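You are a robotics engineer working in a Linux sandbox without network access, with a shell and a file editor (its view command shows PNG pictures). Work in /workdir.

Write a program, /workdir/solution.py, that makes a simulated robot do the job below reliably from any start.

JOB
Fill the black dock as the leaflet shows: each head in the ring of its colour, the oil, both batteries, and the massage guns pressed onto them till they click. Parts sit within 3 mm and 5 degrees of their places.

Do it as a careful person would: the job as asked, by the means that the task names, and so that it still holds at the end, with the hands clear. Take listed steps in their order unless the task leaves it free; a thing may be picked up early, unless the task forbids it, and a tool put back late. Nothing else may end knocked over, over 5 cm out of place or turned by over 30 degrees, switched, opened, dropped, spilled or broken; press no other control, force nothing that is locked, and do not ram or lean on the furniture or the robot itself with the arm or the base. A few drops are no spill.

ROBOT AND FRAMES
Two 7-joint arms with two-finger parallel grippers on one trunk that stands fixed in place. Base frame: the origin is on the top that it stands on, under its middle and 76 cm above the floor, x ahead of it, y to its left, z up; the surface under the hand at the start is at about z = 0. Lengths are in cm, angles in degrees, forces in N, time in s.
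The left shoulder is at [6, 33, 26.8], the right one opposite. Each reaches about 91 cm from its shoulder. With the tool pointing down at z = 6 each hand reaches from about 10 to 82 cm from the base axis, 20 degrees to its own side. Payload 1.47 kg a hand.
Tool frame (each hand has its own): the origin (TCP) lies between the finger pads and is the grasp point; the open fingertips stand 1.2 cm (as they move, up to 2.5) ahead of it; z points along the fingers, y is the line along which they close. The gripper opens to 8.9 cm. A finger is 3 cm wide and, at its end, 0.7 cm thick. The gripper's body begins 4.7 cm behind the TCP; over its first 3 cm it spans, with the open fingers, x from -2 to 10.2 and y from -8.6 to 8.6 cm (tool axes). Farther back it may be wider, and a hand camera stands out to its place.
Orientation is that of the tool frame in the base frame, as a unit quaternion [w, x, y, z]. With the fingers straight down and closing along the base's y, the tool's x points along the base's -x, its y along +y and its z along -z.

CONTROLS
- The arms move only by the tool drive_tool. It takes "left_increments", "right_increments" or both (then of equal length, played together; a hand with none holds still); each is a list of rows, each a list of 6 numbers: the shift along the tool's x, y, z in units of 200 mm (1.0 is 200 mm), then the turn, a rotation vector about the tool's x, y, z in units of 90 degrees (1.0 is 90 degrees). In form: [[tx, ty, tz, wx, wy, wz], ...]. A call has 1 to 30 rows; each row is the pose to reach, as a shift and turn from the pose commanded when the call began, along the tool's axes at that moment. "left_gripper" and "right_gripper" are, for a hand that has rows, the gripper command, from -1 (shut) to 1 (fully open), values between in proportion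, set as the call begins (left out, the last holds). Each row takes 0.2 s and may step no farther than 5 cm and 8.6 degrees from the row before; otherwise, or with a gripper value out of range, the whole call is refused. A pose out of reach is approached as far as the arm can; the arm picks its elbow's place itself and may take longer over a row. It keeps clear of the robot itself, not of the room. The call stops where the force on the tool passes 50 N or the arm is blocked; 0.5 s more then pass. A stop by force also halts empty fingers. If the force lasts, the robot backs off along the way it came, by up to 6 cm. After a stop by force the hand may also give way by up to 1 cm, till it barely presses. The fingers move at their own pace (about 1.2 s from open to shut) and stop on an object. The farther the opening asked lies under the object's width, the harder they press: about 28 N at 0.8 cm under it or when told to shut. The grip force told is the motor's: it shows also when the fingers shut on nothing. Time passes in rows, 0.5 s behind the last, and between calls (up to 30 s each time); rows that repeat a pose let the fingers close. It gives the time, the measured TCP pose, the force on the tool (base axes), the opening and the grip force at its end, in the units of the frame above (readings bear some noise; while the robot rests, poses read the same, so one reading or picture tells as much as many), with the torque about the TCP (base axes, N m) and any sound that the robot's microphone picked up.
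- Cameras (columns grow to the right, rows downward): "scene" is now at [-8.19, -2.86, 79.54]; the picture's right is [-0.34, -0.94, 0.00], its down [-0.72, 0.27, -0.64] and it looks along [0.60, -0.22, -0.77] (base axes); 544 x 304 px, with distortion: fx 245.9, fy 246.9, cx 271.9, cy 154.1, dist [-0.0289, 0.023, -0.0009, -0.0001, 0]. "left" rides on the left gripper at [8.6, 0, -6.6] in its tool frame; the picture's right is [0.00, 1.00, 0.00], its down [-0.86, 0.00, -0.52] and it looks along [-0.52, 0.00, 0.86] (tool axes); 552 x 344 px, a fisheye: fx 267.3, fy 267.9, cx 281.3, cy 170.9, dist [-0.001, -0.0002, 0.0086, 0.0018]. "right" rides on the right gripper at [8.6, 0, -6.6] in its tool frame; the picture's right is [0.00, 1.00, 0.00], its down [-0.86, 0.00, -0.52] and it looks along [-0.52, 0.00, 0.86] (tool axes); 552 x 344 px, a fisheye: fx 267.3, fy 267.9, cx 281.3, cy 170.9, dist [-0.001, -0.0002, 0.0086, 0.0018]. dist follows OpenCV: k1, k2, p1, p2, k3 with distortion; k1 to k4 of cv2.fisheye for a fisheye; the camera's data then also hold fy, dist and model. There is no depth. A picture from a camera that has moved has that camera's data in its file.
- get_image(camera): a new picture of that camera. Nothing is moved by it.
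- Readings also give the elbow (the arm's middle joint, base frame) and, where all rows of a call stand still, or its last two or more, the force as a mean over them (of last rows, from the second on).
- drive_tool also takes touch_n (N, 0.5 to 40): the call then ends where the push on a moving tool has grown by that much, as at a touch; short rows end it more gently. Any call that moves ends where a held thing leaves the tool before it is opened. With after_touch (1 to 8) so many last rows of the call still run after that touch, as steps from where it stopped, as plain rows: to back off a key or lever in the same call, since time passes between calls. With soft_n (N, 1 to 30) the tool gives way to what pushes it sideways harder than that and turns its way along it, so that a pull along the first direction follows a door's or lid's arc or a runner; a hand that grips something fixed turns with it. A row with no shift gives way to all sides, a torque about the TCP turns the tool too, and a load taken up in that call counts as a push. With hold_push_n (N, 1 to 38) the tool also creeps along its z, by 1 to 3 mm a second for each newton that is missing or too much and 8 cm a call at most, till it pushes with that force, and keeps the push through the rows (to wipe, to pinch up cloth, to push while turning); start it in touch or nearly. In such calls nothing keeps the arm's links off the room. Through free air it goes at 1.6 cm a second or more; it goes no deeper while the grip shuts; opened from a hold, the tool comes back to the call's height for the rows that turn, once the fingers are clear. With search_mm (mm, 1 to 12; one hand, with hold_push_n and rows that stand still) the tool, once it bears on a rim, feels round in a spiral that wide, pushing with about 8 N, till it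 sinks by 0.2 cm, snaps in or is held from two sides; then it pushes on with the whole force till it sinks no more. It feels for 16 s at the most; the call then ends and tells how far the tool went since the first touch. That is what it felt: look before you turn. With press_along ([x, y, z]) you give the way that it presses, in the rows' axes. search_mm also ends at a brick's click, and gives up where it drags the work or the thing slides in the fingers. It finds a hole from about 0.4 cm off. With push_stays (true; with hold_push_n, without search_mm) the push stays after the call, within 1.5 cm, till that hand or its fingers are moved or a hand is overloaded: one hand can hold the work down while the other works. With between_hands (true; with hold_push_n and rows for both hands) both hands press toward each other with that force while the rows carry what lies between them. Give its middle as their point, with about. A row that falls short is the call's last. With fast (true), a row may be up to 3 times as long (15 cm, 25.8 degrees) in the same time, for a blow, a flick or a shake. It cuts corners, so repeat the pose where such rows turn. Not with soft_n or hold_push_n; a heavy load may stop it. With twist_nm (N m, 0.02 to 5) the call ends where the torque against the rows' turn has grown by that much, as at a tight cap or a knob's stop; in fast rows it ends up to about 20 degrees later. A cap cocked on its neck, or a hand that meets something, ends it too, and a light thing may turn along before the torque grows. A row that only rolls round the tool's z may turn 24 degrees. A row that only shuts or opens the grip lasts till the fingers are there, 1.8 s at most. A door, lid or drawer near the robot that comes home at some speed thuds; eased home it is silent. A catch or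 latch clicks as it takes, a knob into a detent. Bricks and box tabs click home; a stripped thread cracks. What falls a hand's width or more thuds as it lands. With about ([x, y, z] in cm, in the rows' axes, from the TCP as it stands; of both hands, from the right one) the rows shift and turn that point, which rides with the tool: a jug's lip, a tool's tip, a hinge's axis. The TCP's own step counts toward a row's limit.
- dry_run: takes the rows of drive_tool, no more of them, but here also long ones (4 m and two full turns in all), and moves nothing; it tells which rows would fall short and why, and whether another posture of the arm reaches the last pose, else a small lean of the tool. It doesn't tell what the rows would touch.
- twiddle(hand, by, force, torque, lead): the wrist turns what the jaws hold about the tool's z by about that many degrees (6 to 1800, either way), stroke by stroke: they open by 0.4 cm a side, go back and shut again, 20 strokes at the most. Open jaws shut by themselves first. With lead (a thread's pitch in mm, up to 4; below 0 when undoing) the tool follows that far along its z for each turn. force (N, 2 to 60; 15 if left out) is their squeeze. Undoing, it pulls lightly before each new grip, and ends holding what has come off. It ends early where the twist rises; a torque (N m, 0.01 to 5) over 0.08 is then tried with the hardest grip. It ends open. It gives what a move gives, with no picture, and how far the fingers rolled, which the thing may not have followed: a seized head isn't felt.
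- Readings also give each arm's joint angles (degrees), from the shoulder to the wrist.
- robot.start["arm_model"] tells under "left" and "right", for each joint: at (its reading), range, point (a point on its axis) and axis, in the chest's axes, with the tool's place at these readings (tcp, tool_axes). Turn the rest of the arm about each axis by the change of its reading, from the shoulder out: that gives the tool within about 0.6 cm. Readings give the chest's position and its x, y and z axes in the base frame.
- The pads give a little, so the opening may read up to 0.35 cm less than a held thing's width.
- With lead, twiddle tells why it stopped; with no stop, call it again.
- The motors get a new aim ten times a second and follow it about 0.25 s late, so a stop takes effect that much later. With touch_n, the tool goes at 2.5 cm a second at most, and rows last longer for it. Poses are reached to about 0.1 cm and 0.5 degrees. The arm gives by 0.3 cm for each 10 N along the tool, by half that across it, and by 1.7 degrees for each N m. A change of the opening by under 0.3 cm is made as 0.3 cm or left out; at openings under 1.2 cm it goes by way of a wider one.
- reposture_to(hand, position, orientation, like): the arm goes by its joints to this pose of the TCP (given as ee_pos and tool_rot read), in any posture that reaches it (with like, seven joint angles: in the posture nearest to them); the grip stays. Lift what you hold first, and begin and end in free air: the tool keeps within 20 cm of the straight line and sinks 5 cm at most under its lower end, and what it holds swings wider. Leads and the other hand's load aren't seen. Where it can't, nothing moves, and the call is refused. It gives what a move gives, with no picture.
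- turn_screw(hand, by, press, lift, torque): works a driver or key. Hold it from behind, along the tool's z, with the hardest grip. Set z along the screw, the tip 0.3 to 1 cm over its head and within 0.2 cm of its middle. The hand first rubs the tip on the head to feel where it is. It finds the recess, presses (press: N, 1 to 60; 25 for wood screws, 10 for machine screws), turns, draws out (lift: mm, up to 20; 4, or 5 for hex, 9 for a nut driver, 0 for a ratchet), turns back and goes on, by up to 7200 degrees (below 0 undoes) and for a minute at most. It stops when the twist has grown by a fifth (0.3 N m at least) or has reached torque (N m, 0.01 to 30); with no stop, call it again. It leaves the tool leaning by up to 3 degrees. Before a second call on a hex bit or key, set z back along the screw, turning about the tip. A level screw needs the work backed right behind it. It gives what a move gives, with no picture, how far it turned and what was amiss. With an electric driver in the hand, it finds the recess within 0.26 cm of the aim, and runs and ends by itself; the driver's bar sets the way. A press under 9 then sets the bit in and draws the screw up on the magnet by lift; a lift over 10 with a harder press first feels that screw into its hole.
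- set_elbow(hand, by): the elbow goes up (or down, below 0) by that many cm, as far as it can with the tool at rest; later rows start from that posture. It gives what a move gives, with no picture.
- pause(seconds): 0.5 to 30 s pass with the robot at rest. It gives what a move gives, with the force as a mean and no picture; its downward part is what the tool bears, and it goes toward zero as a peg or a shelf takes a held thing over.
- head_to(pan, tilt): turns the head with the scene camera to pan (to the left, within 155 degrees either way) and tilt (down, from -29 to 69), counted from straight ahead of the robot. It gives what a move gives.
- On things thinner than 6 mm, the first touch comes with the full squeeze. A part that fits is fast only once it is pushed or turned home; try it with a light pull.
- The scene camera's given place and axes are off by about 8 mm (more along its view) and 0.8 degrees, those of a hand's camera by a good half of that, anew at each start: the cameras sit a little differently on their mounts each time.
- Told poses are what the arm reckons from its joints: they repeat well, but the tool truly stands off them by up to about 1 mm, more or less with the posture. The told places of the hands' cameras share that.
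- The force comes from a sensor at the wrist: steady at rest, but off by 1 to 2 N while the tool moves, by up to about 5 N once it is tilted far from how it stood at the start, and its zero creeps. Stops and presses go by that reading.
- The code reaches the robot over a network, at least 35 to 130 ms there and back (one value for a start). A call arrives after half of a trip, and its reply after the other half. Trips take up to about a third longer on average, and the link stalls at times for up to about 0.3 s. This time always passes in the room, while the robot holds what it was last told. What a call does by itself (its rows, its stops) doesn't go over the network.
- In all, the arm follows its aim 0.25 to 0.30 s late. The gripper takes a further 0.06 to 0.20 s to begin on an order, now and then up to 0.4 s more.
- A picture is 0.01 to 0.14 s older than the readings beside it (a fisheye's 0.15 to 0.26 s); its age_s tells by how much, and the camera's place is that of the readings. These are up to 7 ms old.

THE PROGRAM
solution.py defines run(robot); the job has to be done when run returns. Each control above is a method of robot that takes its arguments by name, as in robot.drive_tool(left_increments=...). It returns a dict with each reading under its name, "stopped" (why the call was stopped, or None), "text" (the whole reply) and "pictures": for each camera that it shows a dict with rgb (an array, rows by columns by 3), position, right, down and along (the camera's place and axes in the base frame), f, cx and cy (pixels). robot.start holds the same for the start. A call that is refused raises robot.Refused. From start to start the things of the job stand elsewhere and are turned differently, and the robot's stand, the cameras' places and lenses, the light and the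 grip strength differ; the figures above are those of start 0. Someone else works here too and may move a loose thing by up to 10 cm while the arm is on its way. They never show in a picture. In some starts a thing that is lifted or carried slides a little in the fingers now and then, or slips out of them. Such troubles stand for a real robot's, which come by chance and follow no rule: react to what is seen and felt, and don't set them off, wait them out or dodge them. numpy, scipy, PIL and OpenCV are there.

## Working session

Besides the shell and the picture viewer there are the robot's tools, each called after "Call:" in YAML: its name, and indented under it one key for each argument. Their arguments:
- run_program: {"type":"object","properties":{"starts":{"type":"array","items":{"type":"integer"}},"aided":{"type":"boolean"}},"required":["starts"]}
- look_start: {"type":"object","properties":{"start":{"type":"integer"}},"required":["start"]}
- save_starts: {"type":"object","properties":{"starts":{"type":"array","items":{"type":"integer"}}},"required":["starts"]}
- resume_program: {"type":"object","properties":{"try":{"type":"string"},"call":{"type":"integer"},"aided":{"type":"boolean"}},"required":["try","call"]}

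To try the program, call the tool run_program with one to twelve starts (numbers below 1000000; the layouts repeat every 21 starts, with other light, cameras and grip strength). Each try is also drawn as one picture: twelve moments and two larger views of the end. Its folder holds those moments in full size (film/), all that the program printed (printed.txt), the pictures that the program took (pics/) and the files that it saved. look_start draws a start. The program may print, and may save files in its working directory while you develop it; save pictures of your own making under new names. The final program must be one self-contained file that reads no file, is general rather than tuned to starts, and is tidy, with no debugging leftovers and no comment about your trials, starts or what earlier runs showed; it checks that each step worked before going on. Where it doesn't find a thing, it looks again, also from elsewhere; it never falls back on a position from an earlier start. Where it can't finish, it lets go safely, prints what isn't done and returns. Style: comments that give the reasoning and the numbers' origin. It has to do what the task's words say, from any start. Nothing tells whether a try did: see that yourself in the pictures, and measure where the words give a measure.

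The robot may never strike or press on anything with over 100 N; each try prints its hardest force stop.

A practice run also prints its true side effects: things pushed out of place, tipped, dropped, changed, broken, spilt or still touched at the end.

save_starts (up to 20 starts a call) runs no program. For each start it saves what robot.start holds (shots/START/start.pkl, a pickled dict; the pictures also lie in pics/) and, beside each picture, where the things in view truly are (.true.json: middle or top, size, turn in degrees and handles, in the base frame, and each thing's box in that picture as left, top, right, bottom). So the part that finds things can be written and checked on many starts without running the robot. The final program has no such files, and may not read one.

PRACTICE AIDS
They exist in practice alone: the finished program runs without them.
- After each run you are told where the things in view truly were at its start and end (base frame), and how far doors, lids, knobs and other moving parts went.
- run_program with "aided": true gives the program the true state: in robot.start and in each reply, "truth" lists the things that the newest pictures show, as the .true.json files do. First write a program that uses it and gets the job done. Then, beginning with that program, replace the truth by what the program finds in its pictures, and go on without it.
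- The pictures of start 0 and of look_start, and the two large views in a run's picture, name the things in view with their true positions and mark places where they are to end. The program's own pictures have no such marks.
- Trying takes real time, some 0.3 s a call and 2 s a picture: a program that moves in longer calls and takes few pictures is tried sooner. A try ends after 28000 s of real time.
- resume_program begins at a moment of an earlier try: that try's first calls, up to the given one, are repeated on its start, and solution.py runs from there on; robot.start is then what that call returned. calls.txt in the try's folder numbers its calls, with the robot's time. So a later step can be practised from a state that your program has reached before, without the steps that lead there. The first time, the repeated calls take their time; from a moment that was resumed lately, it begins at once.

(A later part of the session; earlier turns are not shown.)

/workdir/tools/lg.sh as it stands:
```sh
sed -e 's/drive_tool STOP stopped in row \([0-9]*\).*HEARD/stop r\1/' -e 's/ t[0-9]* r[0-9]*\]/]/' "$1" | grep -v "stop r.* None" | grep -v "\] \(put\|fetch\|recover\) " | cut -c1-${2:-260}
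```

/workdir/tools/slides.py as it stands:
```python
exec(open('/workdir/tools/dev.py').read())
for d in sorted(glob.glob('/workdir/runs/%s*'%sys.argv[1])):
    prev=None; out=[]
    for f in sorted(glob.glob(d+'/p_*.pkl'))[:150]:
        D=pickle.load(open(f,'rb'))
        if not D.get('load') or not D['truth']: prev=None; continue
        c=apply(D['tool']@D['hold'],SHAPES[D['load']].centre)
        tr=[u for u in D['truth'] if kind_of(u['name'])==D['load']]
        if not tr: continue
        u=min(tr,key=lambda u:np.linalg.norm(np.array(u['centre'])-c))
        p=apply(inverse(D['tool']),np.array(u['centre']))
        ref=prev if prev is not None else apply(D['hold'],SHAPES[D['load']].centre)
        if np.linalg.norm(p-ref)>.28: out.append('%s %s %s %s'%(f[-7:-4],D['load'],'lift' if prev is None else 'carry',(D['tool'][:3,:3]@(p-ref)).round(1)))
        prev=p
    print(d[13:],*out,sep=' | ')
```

Call:
run_program:
  starts: [3,13,22,25,28,41]
  aided: true

```text
start 3: the program ran to its end; ended at 1232 s after 556 calls; force stops 0; side effects: none; picture: runs/019_start3/film.png
truly, at the start (base frame, cm): massage gun dock middle [62.0, -22.1, 1.4], turned 91.0 degrees; ball massage head middle [66.1, -1.6, 3.9], turned 92.0 degrees; flat massage head middle [65.6, 14.4, 3.0], turned 92.0 degrees; bullet massage head middle [66.1, -42.4, 3.8], turned 95.0 degrees; fork massage head middle [64.0, 4.9, 3.6], turned -152.0 degrees; wedge massage head middle [67.6, -58.4, 3.6], turned 95.0 degrees; cushion massage head middle [66.8, -50.4, 3.5], turned 95.0 degrees; massage oil bottle middle [57.2, -40.6, 5.4], turned 95.0 degrees; gun battery middle [59.1, -61.6, 4.1], turned 95.0 degrees; gun battery middle [56.9, 16.6, 4.1], turned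 92.0 degrees; massage gun middle [58.2, -51.1, 6.0], turned -175.0 degrees; massage gun middle [57.2, 6.1, 6.0], turned 2.0 degrees; massage gun dock leaflet middle [29.1, -7.4, 13.3], turned 84.0 degrees; right massage gun parts tray middle [61.2, 6.3, 1.0], turned 92.0 degrees; left massage gun parts tray middle [62.2, -50.8, 1.0], turned 95.0 degrees; table box left latch middle [36.3, 37.7, 11.9], turned to 148.0 degrees (shut 0.0, open 150.0)
truly, at the end (base frame, cm): massage gun dock middle [62.0, -22.1, 1.4], turned 91.0 degrees; ball massage head middle [69.5, -29.4, 4.3], turned 63.0 degrees; flat massage head middle [69.3, -21.9, 3.4], turned 31.0 degrees; bullet massage head middle [69.0, -14.5, 4.2], turned 124.0 degrees; fork massage head middle [63.6, -29.6, 4.0], turned -90.0 degrees; wedge massage head middle [63.5, -22.0, 4.0], turned 91.0 degrees; cushion massage head middle [63.3, -14.5, 3.9], turned 125.0 degrees; massage oil bottle middle [56.1, -22.2, 5.8], turned 155.0 degrees; gun battery middle [55.9, -14.7, 4.5], turned -89.0 degrees; gun battery middle [56.3, -29.7, 4.5], turned 91.0 degrees; massage gun middle [58.2, -51.1, 6.0], turned -175.0 degrees; massage gun middle [56.8, -29.7, 11.9], turned 91.0 degrees; table box left latch middle [36.3, 37.7, 11.9], turned to 148.0 degrees (shut 0.0, open 150.0); storage box middle [36.0, 55.0, 8.0], turned 91.0 degrees; green t-shirt middle [58.7, 53.0, 3.0], its own corners (two of the hem, then the upper outer ends) [[66.4, 50.9, 0.2], [59.8, 55.9, 0.5], [59.9, 61.6, 0.1], [64.2, 44.1, 0.1]], the middle of its top edge [48.8, 55.5, 0.9], 18% lying open; left massage gun parts tray middle [62.2, -50.8, 1.0], turned 95.0 degrees
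truly, parts that move: table box left latch turns from 0 (shut) to 150 (open) degrees: 148 at the start, 148 to 148 on the way, 148 at the end
Not done: gun
[c556 t1232 r1360] end

start 13: the program ran to its end; ended at 766 s after 326 calls; force stops 0; side effects: none; picture: runs/019_start13/film.png
truly, at the start (base frame, cm): massage gun dock middle [56.3, -26.0, 1.4], turned 86.0 degrees; ball massage head middle [61.2, -5.3, 3.9], turned 85.0 degrees; flat massage head middle [62.5, 10.7, 3.0], turned 85.0 degrees; bullet massage head middle [61.3, -48.7, 3.8], turned 91.0 degrees; fork massage head middle [61.9, 2.7, 3.6], turned 85.0 degrees; wedge massage head middle [61.7, -64.7, 3.6], turned 91.0 degrees; cushion massage head middle [59.1, -57.9, 3.5], turned -35.0 degrees; massage oil bottle middle [52.6, -46.3, 5.4], turned 91.0 degrees; gun battery middle [53.0, -67.3, 4.1], turned 91.0 degrees; gun battery middle [54.1, 13.8, 4.1], turned 85.0 degrees; massage gun middle [52.8, -56.8, 6.0], turned -179.0 degrees; massage gun middle [52.5, -1.2, 3.0], turned -26.0 degrees; massage gun dock leaflet middle [25.2, -16.3, 13.3], turned 83.0 degrees; left massage gun parts tray middle [56.8, -56.8, 1.0], turned 91.0 degrees; right massage gun parts tray middle [57.2, 3.1, 1.0], turned 85.0 degrees; tee shirt middle [11.4, -56.0, 2.2], its own corners (two of the hem, then the upper outer ends) [[-14.1, -44.6, 0.3], [-14.0, -60.9, 0.9], [20.4, -65.5, 3.5], [21.5, -45.3, 4.6]], the middle of its top edge [33.5, -56.4, 0.8], 34% lying open
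truly, at the end (base frame, cm): massage gun dock middle [56.3, -25.8, 1.4], turned 86.0 degrees; ball massage head middle [63.1, -33.8, 4.3], turned 90.0 degrees; flat massage head middle [63.5, -26.2, 3.4], turned 57.0 degrees; bullet massage head middle [64.0, -18.7, 4.2], turned 118.0 degrees; fork massage head middle [57.3, -33.3, 4.0], turned 90.0 degrees; wedge massage head middle [57.8, -25.9, 4.0], turned 86.0 degrees; cushion massage head middle [58.2, -18.4, 3.9], turned -26.0 degrees; massage oil bottle middle [50.4, -25.4, 5.8], turned 155.0 degrees; gun battery middle [50.8, -17.9, 4.5], turned -94.0 degrees; gun battery middle [49.9, -32.8, 4.5], turned 87.0 degrees; massage gun middle [51.3, -17.9, 11.9], turned 87.0 degrees; massage gun middle [50.4, -32.8, 11.9], turned 88.0 degrees; table box left latch middle [31.3, 32.7, 11.9], turned to 148.0 degrees (shut 0.0, open 150.0); storage box middle [31.0, 50.0, 8.0], turned 91.0 degrees; green t-shirt middle [53.7, 48.0, 3.0], its own corners (two of the hem, then the upper outer ends) [[61.4, 45.9, 0.2], [54.8, 50.9, 0.5], [54.9, 56.6, 0.1], [59.2, 39.1, 0.1]], the middle of its top edge [43.8, 50.5, 0.9], 18% lying open; left massage gun parts tray middle [56.8, -56.8, 1.0], turned 91.0 degrees
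truly, parts that move: table box left latch turns from 0 (shut) to 150 (open) degrees: 148 at the start, 148 to 148 on the way, 148 at the end
The dock is filled and both guns have clicked.
[c326 t766 r884] end

start 22: the program ran to its end; ended at 718 s after 295 calls; force stops 0; side effects: none; picture: runs/019_start22/film.png
truly, at the start (base frame, cm): massage gun dock middle [53.4, -21.0, 1.4], turned 81.0 degrees; ball massage head middle [64.7, 2.2, 3.9], turned 95.0 degrees; flat massage head middle [63.2, 18.1, 3.0], turned 95.0 degrees; bullet massage head middle [66.3, -43.0, 3.8], turned 92.0 degrees; fork massage head middle [64.0, 10.2, 3.6], turned 95.0 degrees; wedge massage head middle [66.9, -59.0, 3.6], turned 92.0 degrees; cushion massage head middle [66.3, -53.6, 3.5], turned 92.0 degrees; massage oil bottle middle [57.5, -40.7, 5.4], turned 92.0 degrees; gun battery middle [58.3, -61.7, 4.1], turned 92.0 degrees; gun battery middle [54.4, 19.7, 4.1], turned 95.0 degrees; massage gun middle [57.9, -51.2, 6.0], turned -178.0 degrees; massage gun middle [53.1, 3.7, 6.0], turned -100.0 degrees; massage gun dock leaflet middle [26.5, -14.6, 13.3], turned 96.0 degrees; sports vest middle [18.0, -80.7, 3.7], its own corners (two of the hem, then the upper outer ends) [[38.6, -84.7, 0.2], [-4.3, -78.4, 0.9], [8.7, -81.5, 4.1], [31.2, -84.8, 4.0]], the middle of its top edge [20.4, -82.1, 7.2], 30% lying open; shorts middle [16.1, -70.9, 1.0], its own corners (two of the hem, then the upper outer ends) [[42.3, -80.6, 0.2], [37.3, -57.5, 0.2], [-9.2, -63.8, 1.4], [-3.7, -83.6, 0.2]], the middle of its top edge [-7.2, -72.0, 0.6], 49% lying open; tee shirt middle [16.4, -51.0, 2.2], its own corners (two of the hem, then the upper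 outer ends) [[-9.1, -39.6, 0.3], [-9.0, -55.9, 0.9], [25.4, -60.5, 3.5], [26.5, -40.3, 4.6]], the middle of its top edge [38.5, -51.4, 0.8], 34% lying open
truly, at the end (base frame, cm): massage gun dock middle [53.5, -20.8, 1.4], turned 80.0 degrees; ball massage head middle [59.4, -29.5, 4.3], turned 75.0 degrees; flat massage head middle [60.7, -22.1, 3.4], turned 45.0 degrees; bullet massage head middle [62.0, -14.7, 4.2], turned 119.0 degrees; fork massage head middle [53.7, -28.4, 4.0], turned 84.0 degrees; wedge massage head middle [54.9, -21.1, 4.0], turned 79.0 degrees; cushion massage head middle [56.3, -13.7, 3.9], turned 146.0 degrees; massage oil bottle middle [47.6, -19.9, 5.8], turned 153.0 degrees; gun battery middle [48.9, -12.4, 4.5], turned -100.0 degrees; gun battery middle [46.3, -27.1, 4.5], turned 80.0 degrees; massage gun middle [46.8, -27.2, 11.9], turned 80.0 degrees; massage gun middle [49.4, -12.5, 11.9], turned 80.0 degrees; table box left latch middle [36.3, 37.7, 11.9], turned to 148.0 degrees (shut 0.0, open 150.0); storage box middle [36.0, 55.0, 8.0], turned 91.0 degrees; green t-shirt middle [58.7, 53.0, 3.0], its own corners (two of the hem, then the upper outer ends) [[66.4, 50.9, 0.2], [59.8, 55.9, 0.5], [59.9, 61.6, 0.1], [64.2, 44.1, 0.1]], the middle of its top edge [48.8, 55.5, 0.9], 18% lying open; left massage gun parts tray middle [61.9, -51.1, 1.0], turned 92.0 degrees
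truly, parts that move: table box left latch turns from 0 (shut) to 150 (open) degrees: 148 at the start, 148 to 148 on the way, 148 at the end
The dock is filled and both guns have clicked.
[c295 t718 r844] end

start 25: the program ran to its end; ended at 1380 s after 671 calls; force stops 0; side effects: none; picture: runs/019_start25/film.png
truly, at the start (base frame, cm): massage gun dock middle [55.4, -18.3, 1.4], turned -1.0 degrees; ball massage head middle [66.7, -0.3, 3.9], turned 90.0 degrees; flat massage head middle [66.7, 15.7, 3.0], turned 90.0 degrees; bullet massage head middle [66.2, -39.4, 3.8], turned 92.0 degrees; fork massage head middle [63.9, 9.4, 3.6], turned 112.0 degrees; wedge massage head middle [66.8, -55.4, 3.6], turned 92.0 degrees; cushion massage head middle [65.9, -50.0, 3.5], turned -166.0 degrees; massage oil bottle middle [57.4, -37.1, 5.4], turned 92.0 degrees; gun battery middle [58.2, -58.1, 4.1], turned 92.0 degrees; gun battery middle [58.0, 18.1, 4.1], turned 90.0 degrees; massage gun middle [57.8, -47.6, 6.0], turned -178.0 degrees; massage gun middle [58.0, 7.6, 6.0], turned 0.0 degrees; right massage gun parts tray middle [62.0, 7.7, 1.0], turned 90.0 degrees; massage gun dock leaflet middle [24.0, -12.0, 13.3], turned 93.0 degrees; left massage gun parts tray middle [61.8, -47.6, 1.0], turned 92.0 degrees; table box left latch middle [36.3, 37.7, 11.9], turned to 148.0 degrees (shut 0.0, open 150.0)
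truly, at the end (base frame, cm): massage gun dock middle [55.4, -18.3, 1.4], turned -1.0 degrees; ball massage head middle [47.8, -25.4, 4.3], turned 39.0 degrees; flat massage head middle [55.3, -25.5, 3.4], turned -7.0 degrees; bullet massage head middle [62.8, -25.6, 4.2], turned 141.0 degrees; fork massage head middle [47.8, -19.6, 4.0], turned 179.0 degrees; wedge massage head middle [55.4, -19.8, 4.0], turned 180.0 degrees; cushion massage head middle [62.9, -19.8, 3.9], turned -109.0 degrees; massage oil bottle middle [55.6, -12.4, 5.8], turned 167.0 degrees; gun battery middle [63.0, -12.4, 4.5], turned 179.0 degrees; gun battery middle [48.0, -12.3, 4.5], turned 0.0 degrees; massage gun middle [46.1, -36.0, 5.6], turned -90.0 degrees; massage gun middle [45.9, -0.1, 5.6], turned -60.0 degrees; table box left latch middle [36.3, 37.7, 11.9], turned to 148.0 degrees (shut 0.0, open 150.0); storage box middle [36.0, 55.0, 8.0], turned 91.0 degrees; green t-shirt middle [58.7, 53.0, 3.0], its own corners (two of the hem, then the upper outer ends) [[66.4, 50.9, 0.2], [59.8, 55.9, 0.5], [59.9, 61.6, 0.1], [64.2, 44.1, 0.1]], the middle of its top edge [48.8, 55.5, 0.9], 18% lying open; left massage gun parts tray middle [61.7, -47.6, 1.0], turned 92.0 degrees
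truly, parts that move: table box left latch turns from 0 (shut) to 150 (open) degrees: 148 at the start, 148 to 148 on the way, 148 at the end
Not done: gun, gun
[c671 t1380 r1494] end

start 28: the program ran to its end; ended at 828 s after 363 calls; force stops 0; side effects: none; picture: runs/019_start28/film.png
truly, at the start (base frame, cm): massage gun dock middle [56.1, -19.4, 1.4], turned 90.0 degrees; ball massage head middle [66.7, -0.3, 3.9], turned 90.0 degrees; flat massage head middle [66.7, 15.7, 3.0], turned 90.0 degrees; bullet massage head middle [65.9, -42.0, 3.8], turned 98.0 degrees; fork massage head middle [67.1, 10.0, 3.6], turned 9.0 degrees; wedge massage head middle [68.0, -57.9, 3.6], turned 98.0 degrees; cushion massage head middle [67.0, -50.0, 3.5], turned 98.0 degrees; massage oil bottle middle [57.0, -40.6, 5.4], turned 98.0 degrees; gun battery middle [59.7, -61.4, 4.1], turned 98.0 degrees; gun battery middle [58.0, 18.1, 4.1], turned 90.0 degrees; massage gun middle [58.4, -51.0, 6.0], turned -172.0 degrees; massage gun middle [58.0, 7.6, 6.0], turned 0.0 degrees; massage gun dock leaflet middle [28.4, -13.9, 13.3], turned 73.0 degrees; sports vest middle [18.0, -80.7, 3.7], its own corners (two of the hem, then the upper outer ends) [[38.6, -84.7, 0.2], [-4.3, -78.4, 0.9], [8.7, -81.5, 4.1], [31.2, -84.8, 4.0]], the middle of its top edge [20.4, -82.1, 7.2], 30% lying open; shorts middle [16.1, -70.9, 1.0], its own corners (two of the hem, then the upper outer ends) [[42.3, -80.6, 0.2], [37.3, -57.5, 0.2], [-9.2, -63.8, 1.4], [-3.7, -83.6, 0.2]], the middle of its top edge [-7.2, -72.0, 0.6], 49% lying open; right massage gun parts tray middle [62.0, 7.7, 1.0], turned 90.0 degrees
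truly, at the end (base frame, cm): massage gun dock middle [56.1, -19.4, 1.4], turned 90.0 degrees; ball massage head middle [63.3, -27.0, 4.3], turned 73.0 degrees; flat massage head middle [63.2, -19.4, 3.4], turned 155.0 degrees; bullet massage head middle [63.3, -11.9, 4.2], turned 116.0 degrees; fork massage head middle [57.5, -26.9, 4.0], turned -90.0 degrees; wedge massage head middle [57.5, -19.4, 4.0], turned 90.0 degrees; cushion massage head middle [57.5, -11.9, 3.9], turned 139.0 degrees; massage oil bottle middle [50.1, -19.3, 5.8], turned 145.0 degrees; gun battery middle [50.1, -11.8, 4.5], turned -90.0 degrees; gun battery middle [50.1, -26.8, 4.5], turned 90.0 degrees; massage gun middle [50.6, -26.8, 11.9], turned 90.0 degrees; massage gun middle [50.6, -11.8, 11.9], turned 90.0 degrees; table box left latch middle [36.3, 37.7, 11.9], turned to 148.0 degrees (shut 0.0, open 150.0); storage box middle [36.0, 55.0, 8.0], turned 91.0 degrees; green t-shirt middle [58.7, 53.0, 3.0], its own corners (two of the hem, then the upper outer ends) [[66.4, 50.9, 0.2], [59.8, 55.9, 0.5], [59.9, 61.6, 0.1], [64.2, 44.1, 0.1]], the middle of its top edge [48.8, 55.5, 0.9], 18% lying open; left massage gun parts tray middle [62.3, -50.6, 1.0], turned 98.0 degrees
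truly, parts that move: table box left latch turns from 0 (shut) to 150 (open) degrees: 148 at the start, 148 to 148 on the way, 148 at the end
Looking again: stopped in row 9 (right hand): the held thing left the tool; the commanded pose is now the measured one
Looking again: the gun has slipped out
The dock is filled and both guns have clicked.
[c363 t828 r918] end

start 41: the program ran to its end; ended at 1363 s after 674 calls; force stops 0; side effects: none; picture: runs/019_start41/film.png
truly, at the start (base frame, cm): massage gun dock middle [60.0, -20.8, 1.4], turned -81.0 degrees; ball massage head middle [66.6, 0.8, 3.9], turned 90.0 degrees; flat massage head middle [66.7, 16.8, 3.0], turned 90.0 degrees; bullet massage head middle [66.9, -41.8, 3.8], turned 89.0 degrees; fork massage head middle [66.7, 8.8, 3.6], turned 90.0 degrees; wedge massage head middle [66.6, -57.8, 3.6], turned 89.0 degrees; cushion massage head middle [66.8, -49.8, 3.5], turned 89.0 degrees; massage oil bottle middle [58.3, -39.0, 5.4], turned 89.0 degrees; gun battery middle [57.9, -60.0, 4.1], turned 89.0 degrees; gun battery middle [58.1, 19.2, 4.1], turned 90.0 degrees; massage gun middle [58.1, -49.5, 6.0], turned 179.0 degrees; massage gun middle [58.0, 8.7, 6.0], turned 0.0 degrees; left massage gun parts tray middle [62.1, -49.7, 1.0], turned 89.0 degrees; massage gun dock leaflet middle [23.2, -8.9, 13.3], turned 85.0 degrees; right massage gun parts tray middle [62.0, 8.8, 1.0], turned 90.0 degrees; tee shirt middle [16.4, -51.0, 2.2], its own corners (two of the hem, then the upper outer ends) [[-9.1, -39.6, 0.3], [-9.0, -55.9, 0.9], [25.4, -60.5, 3.5], [26.5, -40.3, 4.6]], the middle of its top edge [38.5, -51.4, 0.8], 34% lying open
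truly, at the end (base frame, cm): massage gun dock middle [60.0, -20.8, 1.4], turned -81.0 degrees; ball massage head middle [51.7, -14.6, 4.3], turned 94.0 degrees; flat massage head middle [52.9, -22.0, 3.4], turned 53.0 degrees; bullet massage head middle [54.1, -29.3, 4.2], turned 113.0 degrees; fork massage head middle [57.4, -13.6, 4.0], turned 99.0 degrees; wedge massage head middle [58.6, -21.1, 4.0], turned 100.0 degrees; cushion massage head middle [59.9, -28.4, 3.9], turned 115.0 degrees; massage oil bottle middle [65.9, -19.8, 5.8], turned 149.0 degrees; gun battery middle [64.7, -12.4, 4.5], turned -81.0 degrees; gun battery middle [67.2, -27.2, 4.5], turned -81.0 degrees; massage gun middle [46.0, -4.0, 5.6], turned -60.0 degrees; massage gun middle [58.0, 8.7, 6.0], turned 0.0 degrees; table box left latch middle [36.3, 37.7, 11.9], turned to 148.0 degrees (shut 0.0, open 150.0); storage box middle [36.0, 55.0, 8.0], turned 91.0 degrees; green t-shirt middle [58.7, 53.0, 3.0], its own corners (two of the hem, then the upper outer ends) [[66.4, 50.9, 0.2], [59.8, 55.9, 0.5], [59.9, 61.6, 0.1], [64.2, 44.1, 0.1]], the middle of its top edge [48.8, 55.5, 0.9], 18% lying open; left massage gun parts tray middle [62.0, -49.7, 1.0], turned 89.0 degrees
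truly, parts that move: table box left latch turns from 0 (shut) to 150 (open) degrees: 148 at the start, 148 to 148 on the way, 148 at the end
Looking again: stopped in row 11 (right hand): the held thing left the tool; the commanded pose is now the measured one
Not done: gun, gun
[c674 t1363 r1479] end
```

```bash
cd /workdir; for s in 3 25 41; do echo == $s; sh tools/lg.sh runs/019_start$s/log.txt 170 | grep -v "elbow\|press F" | awk '/lower . battery/{f++} f>=2' | awk '/take . gun/{g++} g>=1' | head -17; done
```

```text
== 3
[c281] take r gun [ 46.7 -24.    8.3] y-180 l0 c1.60 q[ -15.   14.   11.  118.   17.   51. -107.]
[c284]  check [65] gun 0.80/1 d0.11 a0.0 err[ 0.05 -0.   -0.05] y-1 t0/0 | oil 0.84/1 d0.03 a0.2  | battery 0.87/1 d0.10 a0.2  | battery 0.81/1 d0.10 a0.1 
[c286]  feel left -0.05 F [ 0.3 -0.4 -0.1] off [ 0.    0.01 -0.05]
[c290]  hold 66 gun ['0.72', '0.72', '0.72', '0.24', '0.05'] d [0. 0. 0.] rot [-0. -0. -0.] w4.96 err[ 0.1   0.04 -0.1 ] y0 t0/0
[c294]  hold 67 gun ['0.74', '0.73', '0.14', '0.18', '0.28'] d [ 0. -0. -0.] rot [-0.  0.  0.] w4.96 err[-0.08 -0.03 -0.05] y-1 t0/0
[c294]  check [67] fork 0.89/1 d0.16 a1.9  | oil 0.96/1 d0.14 a0.4  | battery 0.73/1 d0.09 a0.3 
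[c298]  hold 68 gun ['0.70', '0.70', '0.70', '0.72', '0.69'] d [-0. -0.  0.] rot [-0. -0. -0.] w4.96 err[ 0.   -0.01 -0.08] y0 t0/0
[c298]  check [68] oil 0.94/1 d0.03 a1.0  | battery 0.79/1 d0.09 a0.1  | battery 0.88/1 d0.09 a0.4 
[c298] lower r gun [ 46.5 -28.    8.3] y180 l0 c1.60 SPOT q[ -7.  -3.  14. 139.   1.  44.   6.]
[c300]  feel left 0.25 F [-0.2 -0.1 -3. ] off [0.04 0.03 0.25]
[c304]  check [69] oil 0.94/1 d0.04 a0.2  | battery 0.83/1 d0.09 a0.3  | battery 0.94/1 d0.11 a0.3  | gun 0.79/1 d0.06 a0.3 err[ 0.06 -0.   -0.05] y-0 t0/0
[c304] take r gun [ 46.5 -28.    8.3] y180 l0 c1.60 q[ -7.  -6.  14. 137.   2.  49.   6.]
[c307]  check [70] oil 0.92/1 d0.06 a0.3  | battery 0.78/1 d0.11 a0.1  | battery 0.94/1 d0.11 a0.2  | gun 0.79/1 d0.02 a0.0 err[ 0.08 -0.01 -0.05] y-0 t0/0
[c309]  feel left -0.03 F [ 0.4 -0.2 -0.3] off [ 0.03 -0.04 -0.03]
[c313]  hold 71 gun ['0.70', '0.70', '0.73', '0.71', '0.73'] d [-0.  0.  0.] rot [-0. -0. -0.] w4.96 err[ 0.08 -0.03 -0.07] y-0 t0/0
[c317]  hold 72 gun ['0.66', '0.25', '0.16', '0.10', '0.12'] d [ 0. -0.  0.] rot [ 0. -0.  0.] w4.96 err[-0.05  0.01 -0.06] y-1 t0/0
[c317]  check [72] fork 0.89/1 d0.16 a1.9  | oil 0.90/1 d0.13 a0.3  | battery 0.75/1 d0.10 a0.6 
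== 25
[c238] take r gun [ 57.7 -48.1   8.7] y92 l0 c1.60 q[ 28.  -3.   2. 143. -18.  28.  46.]
[c241]  check [56] gun 0.81/1 d0.06 a0.0 err[-0.11 -0.09 -0.05] y0 t0/0 | tray 0.96/1 d0.41 a0.0 
[c243]  feel left 0.04 F [0.7 0.2 0.6] off [0.05 0.01 0.04]
[c247]  hold 57 gun ['0.70', '0.70', '0.69', '0.70', '0.69'] d [-0. -0.  0.] rot [-0. -0. -0.] w4.91 err[0.04 0.   0.07] y-0 t0/0
[c251]  hold 58 gun ['0.70', '0.70', '0.70', '0.70', '0.15'] d [-0.  0.  0.] rot [-0.  0.  0.] w4.91 err[-0.06  0.1   0.09] y-0 t0/0
[c251]  check [58] cushion 0.67/1 d0.10 a0.2  | oil 0.83/1 d0.12 a0.6  | battery 0.81/1 d0.12 a0.1  | battery 0.75/1 d0.06 a0.3 err[-0.02  0.05 -0.11] y-1 t0/0
[c254]  hold 59 gun ['0.67', '0.67', '0.67', '0.67', '0.67'] d [0. 0. 0.] rot [ 0.  0. -0.] w4.91 err[0.04 0.04 0.03] y0 t0/0
[c254]  check [59] fork 0.97/1 d0.05 a1.1  | flat 0.95/1 d0.08 a0.4  | ball 0.98/1 d0.10 a0.0 
[c254] lower r gun [ 46.5 -36.    8.3] y180 l0 c1.60 SPOT q[  3.  -3.  -7. 139.  -0.  44.  -4.]
[c256]  feel left 0.37 F [ 0.3  0.  -1.9] off [-0.04  0.01  0.37]
[c260]  check [60] fork 0.98/1 d0.03 a0.5  | flat 0.86/1 d0.05 a0.2  | ball 1.00/1 d0.08 a0.2  | gun 0.82/1 d0.07 a0.1 err[ 0.07 -0.06 -0.05] y0 t0/0
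[c260] take r gun [ 46.4 -36.1   8.3] y-180 l0 c1.60 q[  3.  -6.  -7. 137.  -1.  50.  -4.]
[c263]  check [61] fork 1.00/1 d0.05 a0.6  | flat 0.90/1 d0.06 a0.5  | ball 0.98/1 d0.11 a0.3  | gun 0.83/1 d0.04 a0.0 err[ 0.05 -0.03 -0.05] y0 t0/0
[c265]  feel left 0.01 F [0.5 0.2 0.3] off [-0.    0.02  0.01]
[c269]  hold 62 gun ['0.67', '0.67', '0.67', '0.67', '0.67'] d [ 0. -0.  0.] rot [ 0. -0.  0.] w4.96 err[0.07 0.05 0.03] y0 t0/0
[c272]  hold 63 gun ['0.69', '0.69', '0.70', '0.69', '0.20'] d [0. 0. 0.] rot [ 0. -0. -0.] w4.96 err[-0.    0.02  0.03] y0 t0/1
[c272]  check [63] cushion 0.65/1 d0.11 a0.1  | oil 0.82/1 d0.14 a0.3  | battery 0.78/1 d0.14 a0.3  | battery 0.75/1 d0.09 a0.4 err[ 0.    0.08 -0.11] y-0 t0/0
== 41
[c244] take r gun [ 58.  -50.1   8.7] y89 l0 c1.60 q[ 4. 33.  2. 88. -1. 60. 87.]
[c247]  check [53] gun 0.81/1 d0.05 a0.1 err[-0.12 -0.11 -0.05] y-0 t0/0 | tray 0.83/1 d0.13 a0.9 
[c249]  feel left -0.01 F [-0.1 -0.1  0.2] off [-0.02 -0.02 -0.01]
[c253]  hold 54 gun ['0.71', '0.71', '0.71', '0.69', '0.70'] d [-0.  0. -0.] rot [ 0. -0. -0.] w4.91 err[-0.1  -0.13  0.03] y-0 t0/1
[c256]  hold 55 gun ['0.72', '0.72', '0.73', '0.72', '0.73'] d [ 0. -0.  0.] rot [0. 0. 0.] w4.91 err[ 0.1  -0.12  0.03] y0 t0/1
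[c256]  check [55] fork 0.90/1 d0.05 a0.3  | oil 0.78/1 d0.04 a0.2  | battery 0.86/1 d0.05 a0.4 
[c259]  hold 56 gun ['0.69', '0.69', '0.68', '0.69', '0.68'] d [0. 0. 0.] rot [-0. -0. -0.] w4.91 err[ 0.07 -0.04  0.01] y0 t0/0
[c259]  check [56] bullet 1.00/1 d0.08 a0.2  | flat 0.99/1 d0.09 a0.0 
[c259] lower r gun [ 42.4 -19.8   8.3] y-150 l0 c1.60 SPOT q[ -3.  -7.  23. 143.   4.  43. -13.]
[c261]  feel left 0.40 F [-0.2  0.2 -2.8] off [0.06 0.05 0.4 ]
[c265]  check [57] bullet 1.00/1 d0.08 a0.2  | flat 0.88/1 d0.10 a0.3  | gun 0.80/1 d0.22 a0.2 err[ 0.06  0.01 -0.05] y-0 t0/0
[c265] take r gun [ 42.4 -19.6   8.3] y-150 l0 c1.60 q[ -2. -10.  22. 140.   6.  50. -14.]
[c268]  check [58] bullet 0.97/1 d0.07 a0.1  | flat 0.93/1 d0.10 a0.2  | gun 0.79/1 d0.01 a0.1 err[ 0.05  0.   -0.05] y-0 t0/0
[c270]  feel left 0.04 F [-0.1  0.2 -0.1] off [-0.01 -0.04  0.04]
[c274]  hold 59 gun ['0.69', '0.69', '0.69', '0.69', '0.69'] d [-0.  0.  0.] rot [ 0. -0.  0.] w4.91 err[0.07 0.01 0.05] y-0 t0/0
[c277]  hold 60 gun ['0.77', '0.77', '0.77', '0.77', '0.76'] d [ 0. -0.  0.] rot [-0. -0.  0.] w4.91 err[-0.02 -0.04  0.03] y0 t0/0
[c277]  check [60] fork 0.90/1 d0.07 a0.7  | oil 0.79/1 d0.05 a0.1  | battery 0.84/1 d0.06 a0.4 
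```

```bash
cd /workdir; export OMP_NUM_THREADS=1; python tools/slides.py 019; grep -B4 -A1 "left the tool.*HEARD" runs/019_start28/log.txt runs/019_start41/log.txt -h | cut -c1-200; grep -B4 "has slipped" runs/019_start28/log.txt | cut -c1-200
```

```text
/019_start13
/019_start22
/019_start25
/019_start28 | 022 fork lift [ 0.1  0.  -0.3] | 050 battery carry [-0.  -0.  -0.4] | 061 gun lift [  0.1 -14.9  -3.8]
/019_start3
/019_start41 | 073 gun carry [ 0.  -0.2 -0.3] | 079 gun carry [ 0.1 -0.3 -0.4]
[c276 t648 r725] fetch r gun
[c276 t648 r725] take r gun [57.9  8.1  8.7] y91 l0 c1.60 q[  1.  -4.   7. 123.   0.  61.   8.]
[c279 t655 r731]  check [60] gun 0.76/1 d0.06 a0.7 err[-0.1   0.05 -0.05] y-0 t0/0 | tray 0.95/1 d0.27 a0.1 
[c281 t660 r735]  feel left -0.00 F [ 0.1  0.2 -0.3] off [ 0.05 -0.04 -0.  ]
[c283 t664 r739]    drive_tool STOP stopped in row 9 (right hand): the held thing left the tool; the commanded pose is now the measured one HEARD None F [ 0.3 -0.2 -0.2] w 4.04 [57.92  8.1  12.59]
Looking again: stopped in row 9 (right hand): the held thing left the tool; the commanded pose is now the measured one
[c283 t664 r739] recover r 
[c285 t666 r743]    drive_tool STOP stopped in row 3 (right hand): the held thing left the tool; the commanded pose is now the measured one HEARD None F [ 0.  -0.2  0.1] w 1.89 [57.95  8.09 15.97]
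[c285 t666 r743] put r 
--
[c286 t657 r723] fetch r gun
[c286 t657 r723] take r gun [ 42.5 -20.    8.3] y-150 l0 c1.60 q[ -0. -11.  20. 140.   5.  50. -14.]
[c289 t660 r726]  check [63] bullet 0.94/1 d0.09 a0.2  | flat 0.93/1 d0.09 a0.1  | gun 0.79/1 d0.01 a0.1 err[ 0.02  0.01 -0.05] y-0 t0/0
[c291 t665 r730]  feel left -0.02 F [-0.3  0.   0. ] off [-0.02 -0.02 -0.02]
[c293 t670 r735]    drive_tool STOP stopped in row 11 (right hand): the held thing left the tool; the commanded pose is now the measured one HEARD None F [-1.3  0.   1.8] w 3.76 [ 42.51 -19.95  12.46]
Looking again: stopped in row 11 (right hand): the held thing left the tool; the commanded pose is now the measured one
[c293 t670 r735] recover r 
[c295 t673 r738]    drive_tool STOP stopped in row 3 (right hand): the held thing left the tool; the commanded pose is now the measured one HEARD None F [-0.2  0.1  0.3] w 0.0 [ 42.59 -19.92  16.79]
[c296 t675 r740] survey r 
Looking again: stopped in row 9 (right hand): the held thing left the tool; the commanded pose is now the measured one
[c283 t664 r739] recover r 
[c285 t666 r743]    drive_tool STOP stopped in row 3 (right hand): the held thing left the tool; the commanded pose is now the measured one HEARD None F [ 0.  -0.2  0.1] w 1.89 [57.95  8.09 15.97]
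[c285 t666 r743] put r 
Looking again: the gun has slipped out
```

```bash
cd /workdir; ls; wc -l src/*; cat tools/build.sh
```

```text
__pycache__
pics
runs
shots
solution.py
src
start0
tools
v
  139 src/a_geometry.py
  205 src/b_shapes.py
  309 src/c_arm.py
  428 src/d_vision.py
  191 src/e_world.py
  198 src/f_plan.py
  417 src/g_job.py
 1887 total
cd /workdir
if [ "$1" = final ]; then cat src/[a-z]_*.py > solution.py; else cat src/[a-z]_*.py tools/wrap.py > solution.py; fi
python -m py_compile solution.py && python -m pyflakes solution.py 2>/dev/null | head; wc -l solution.py
```

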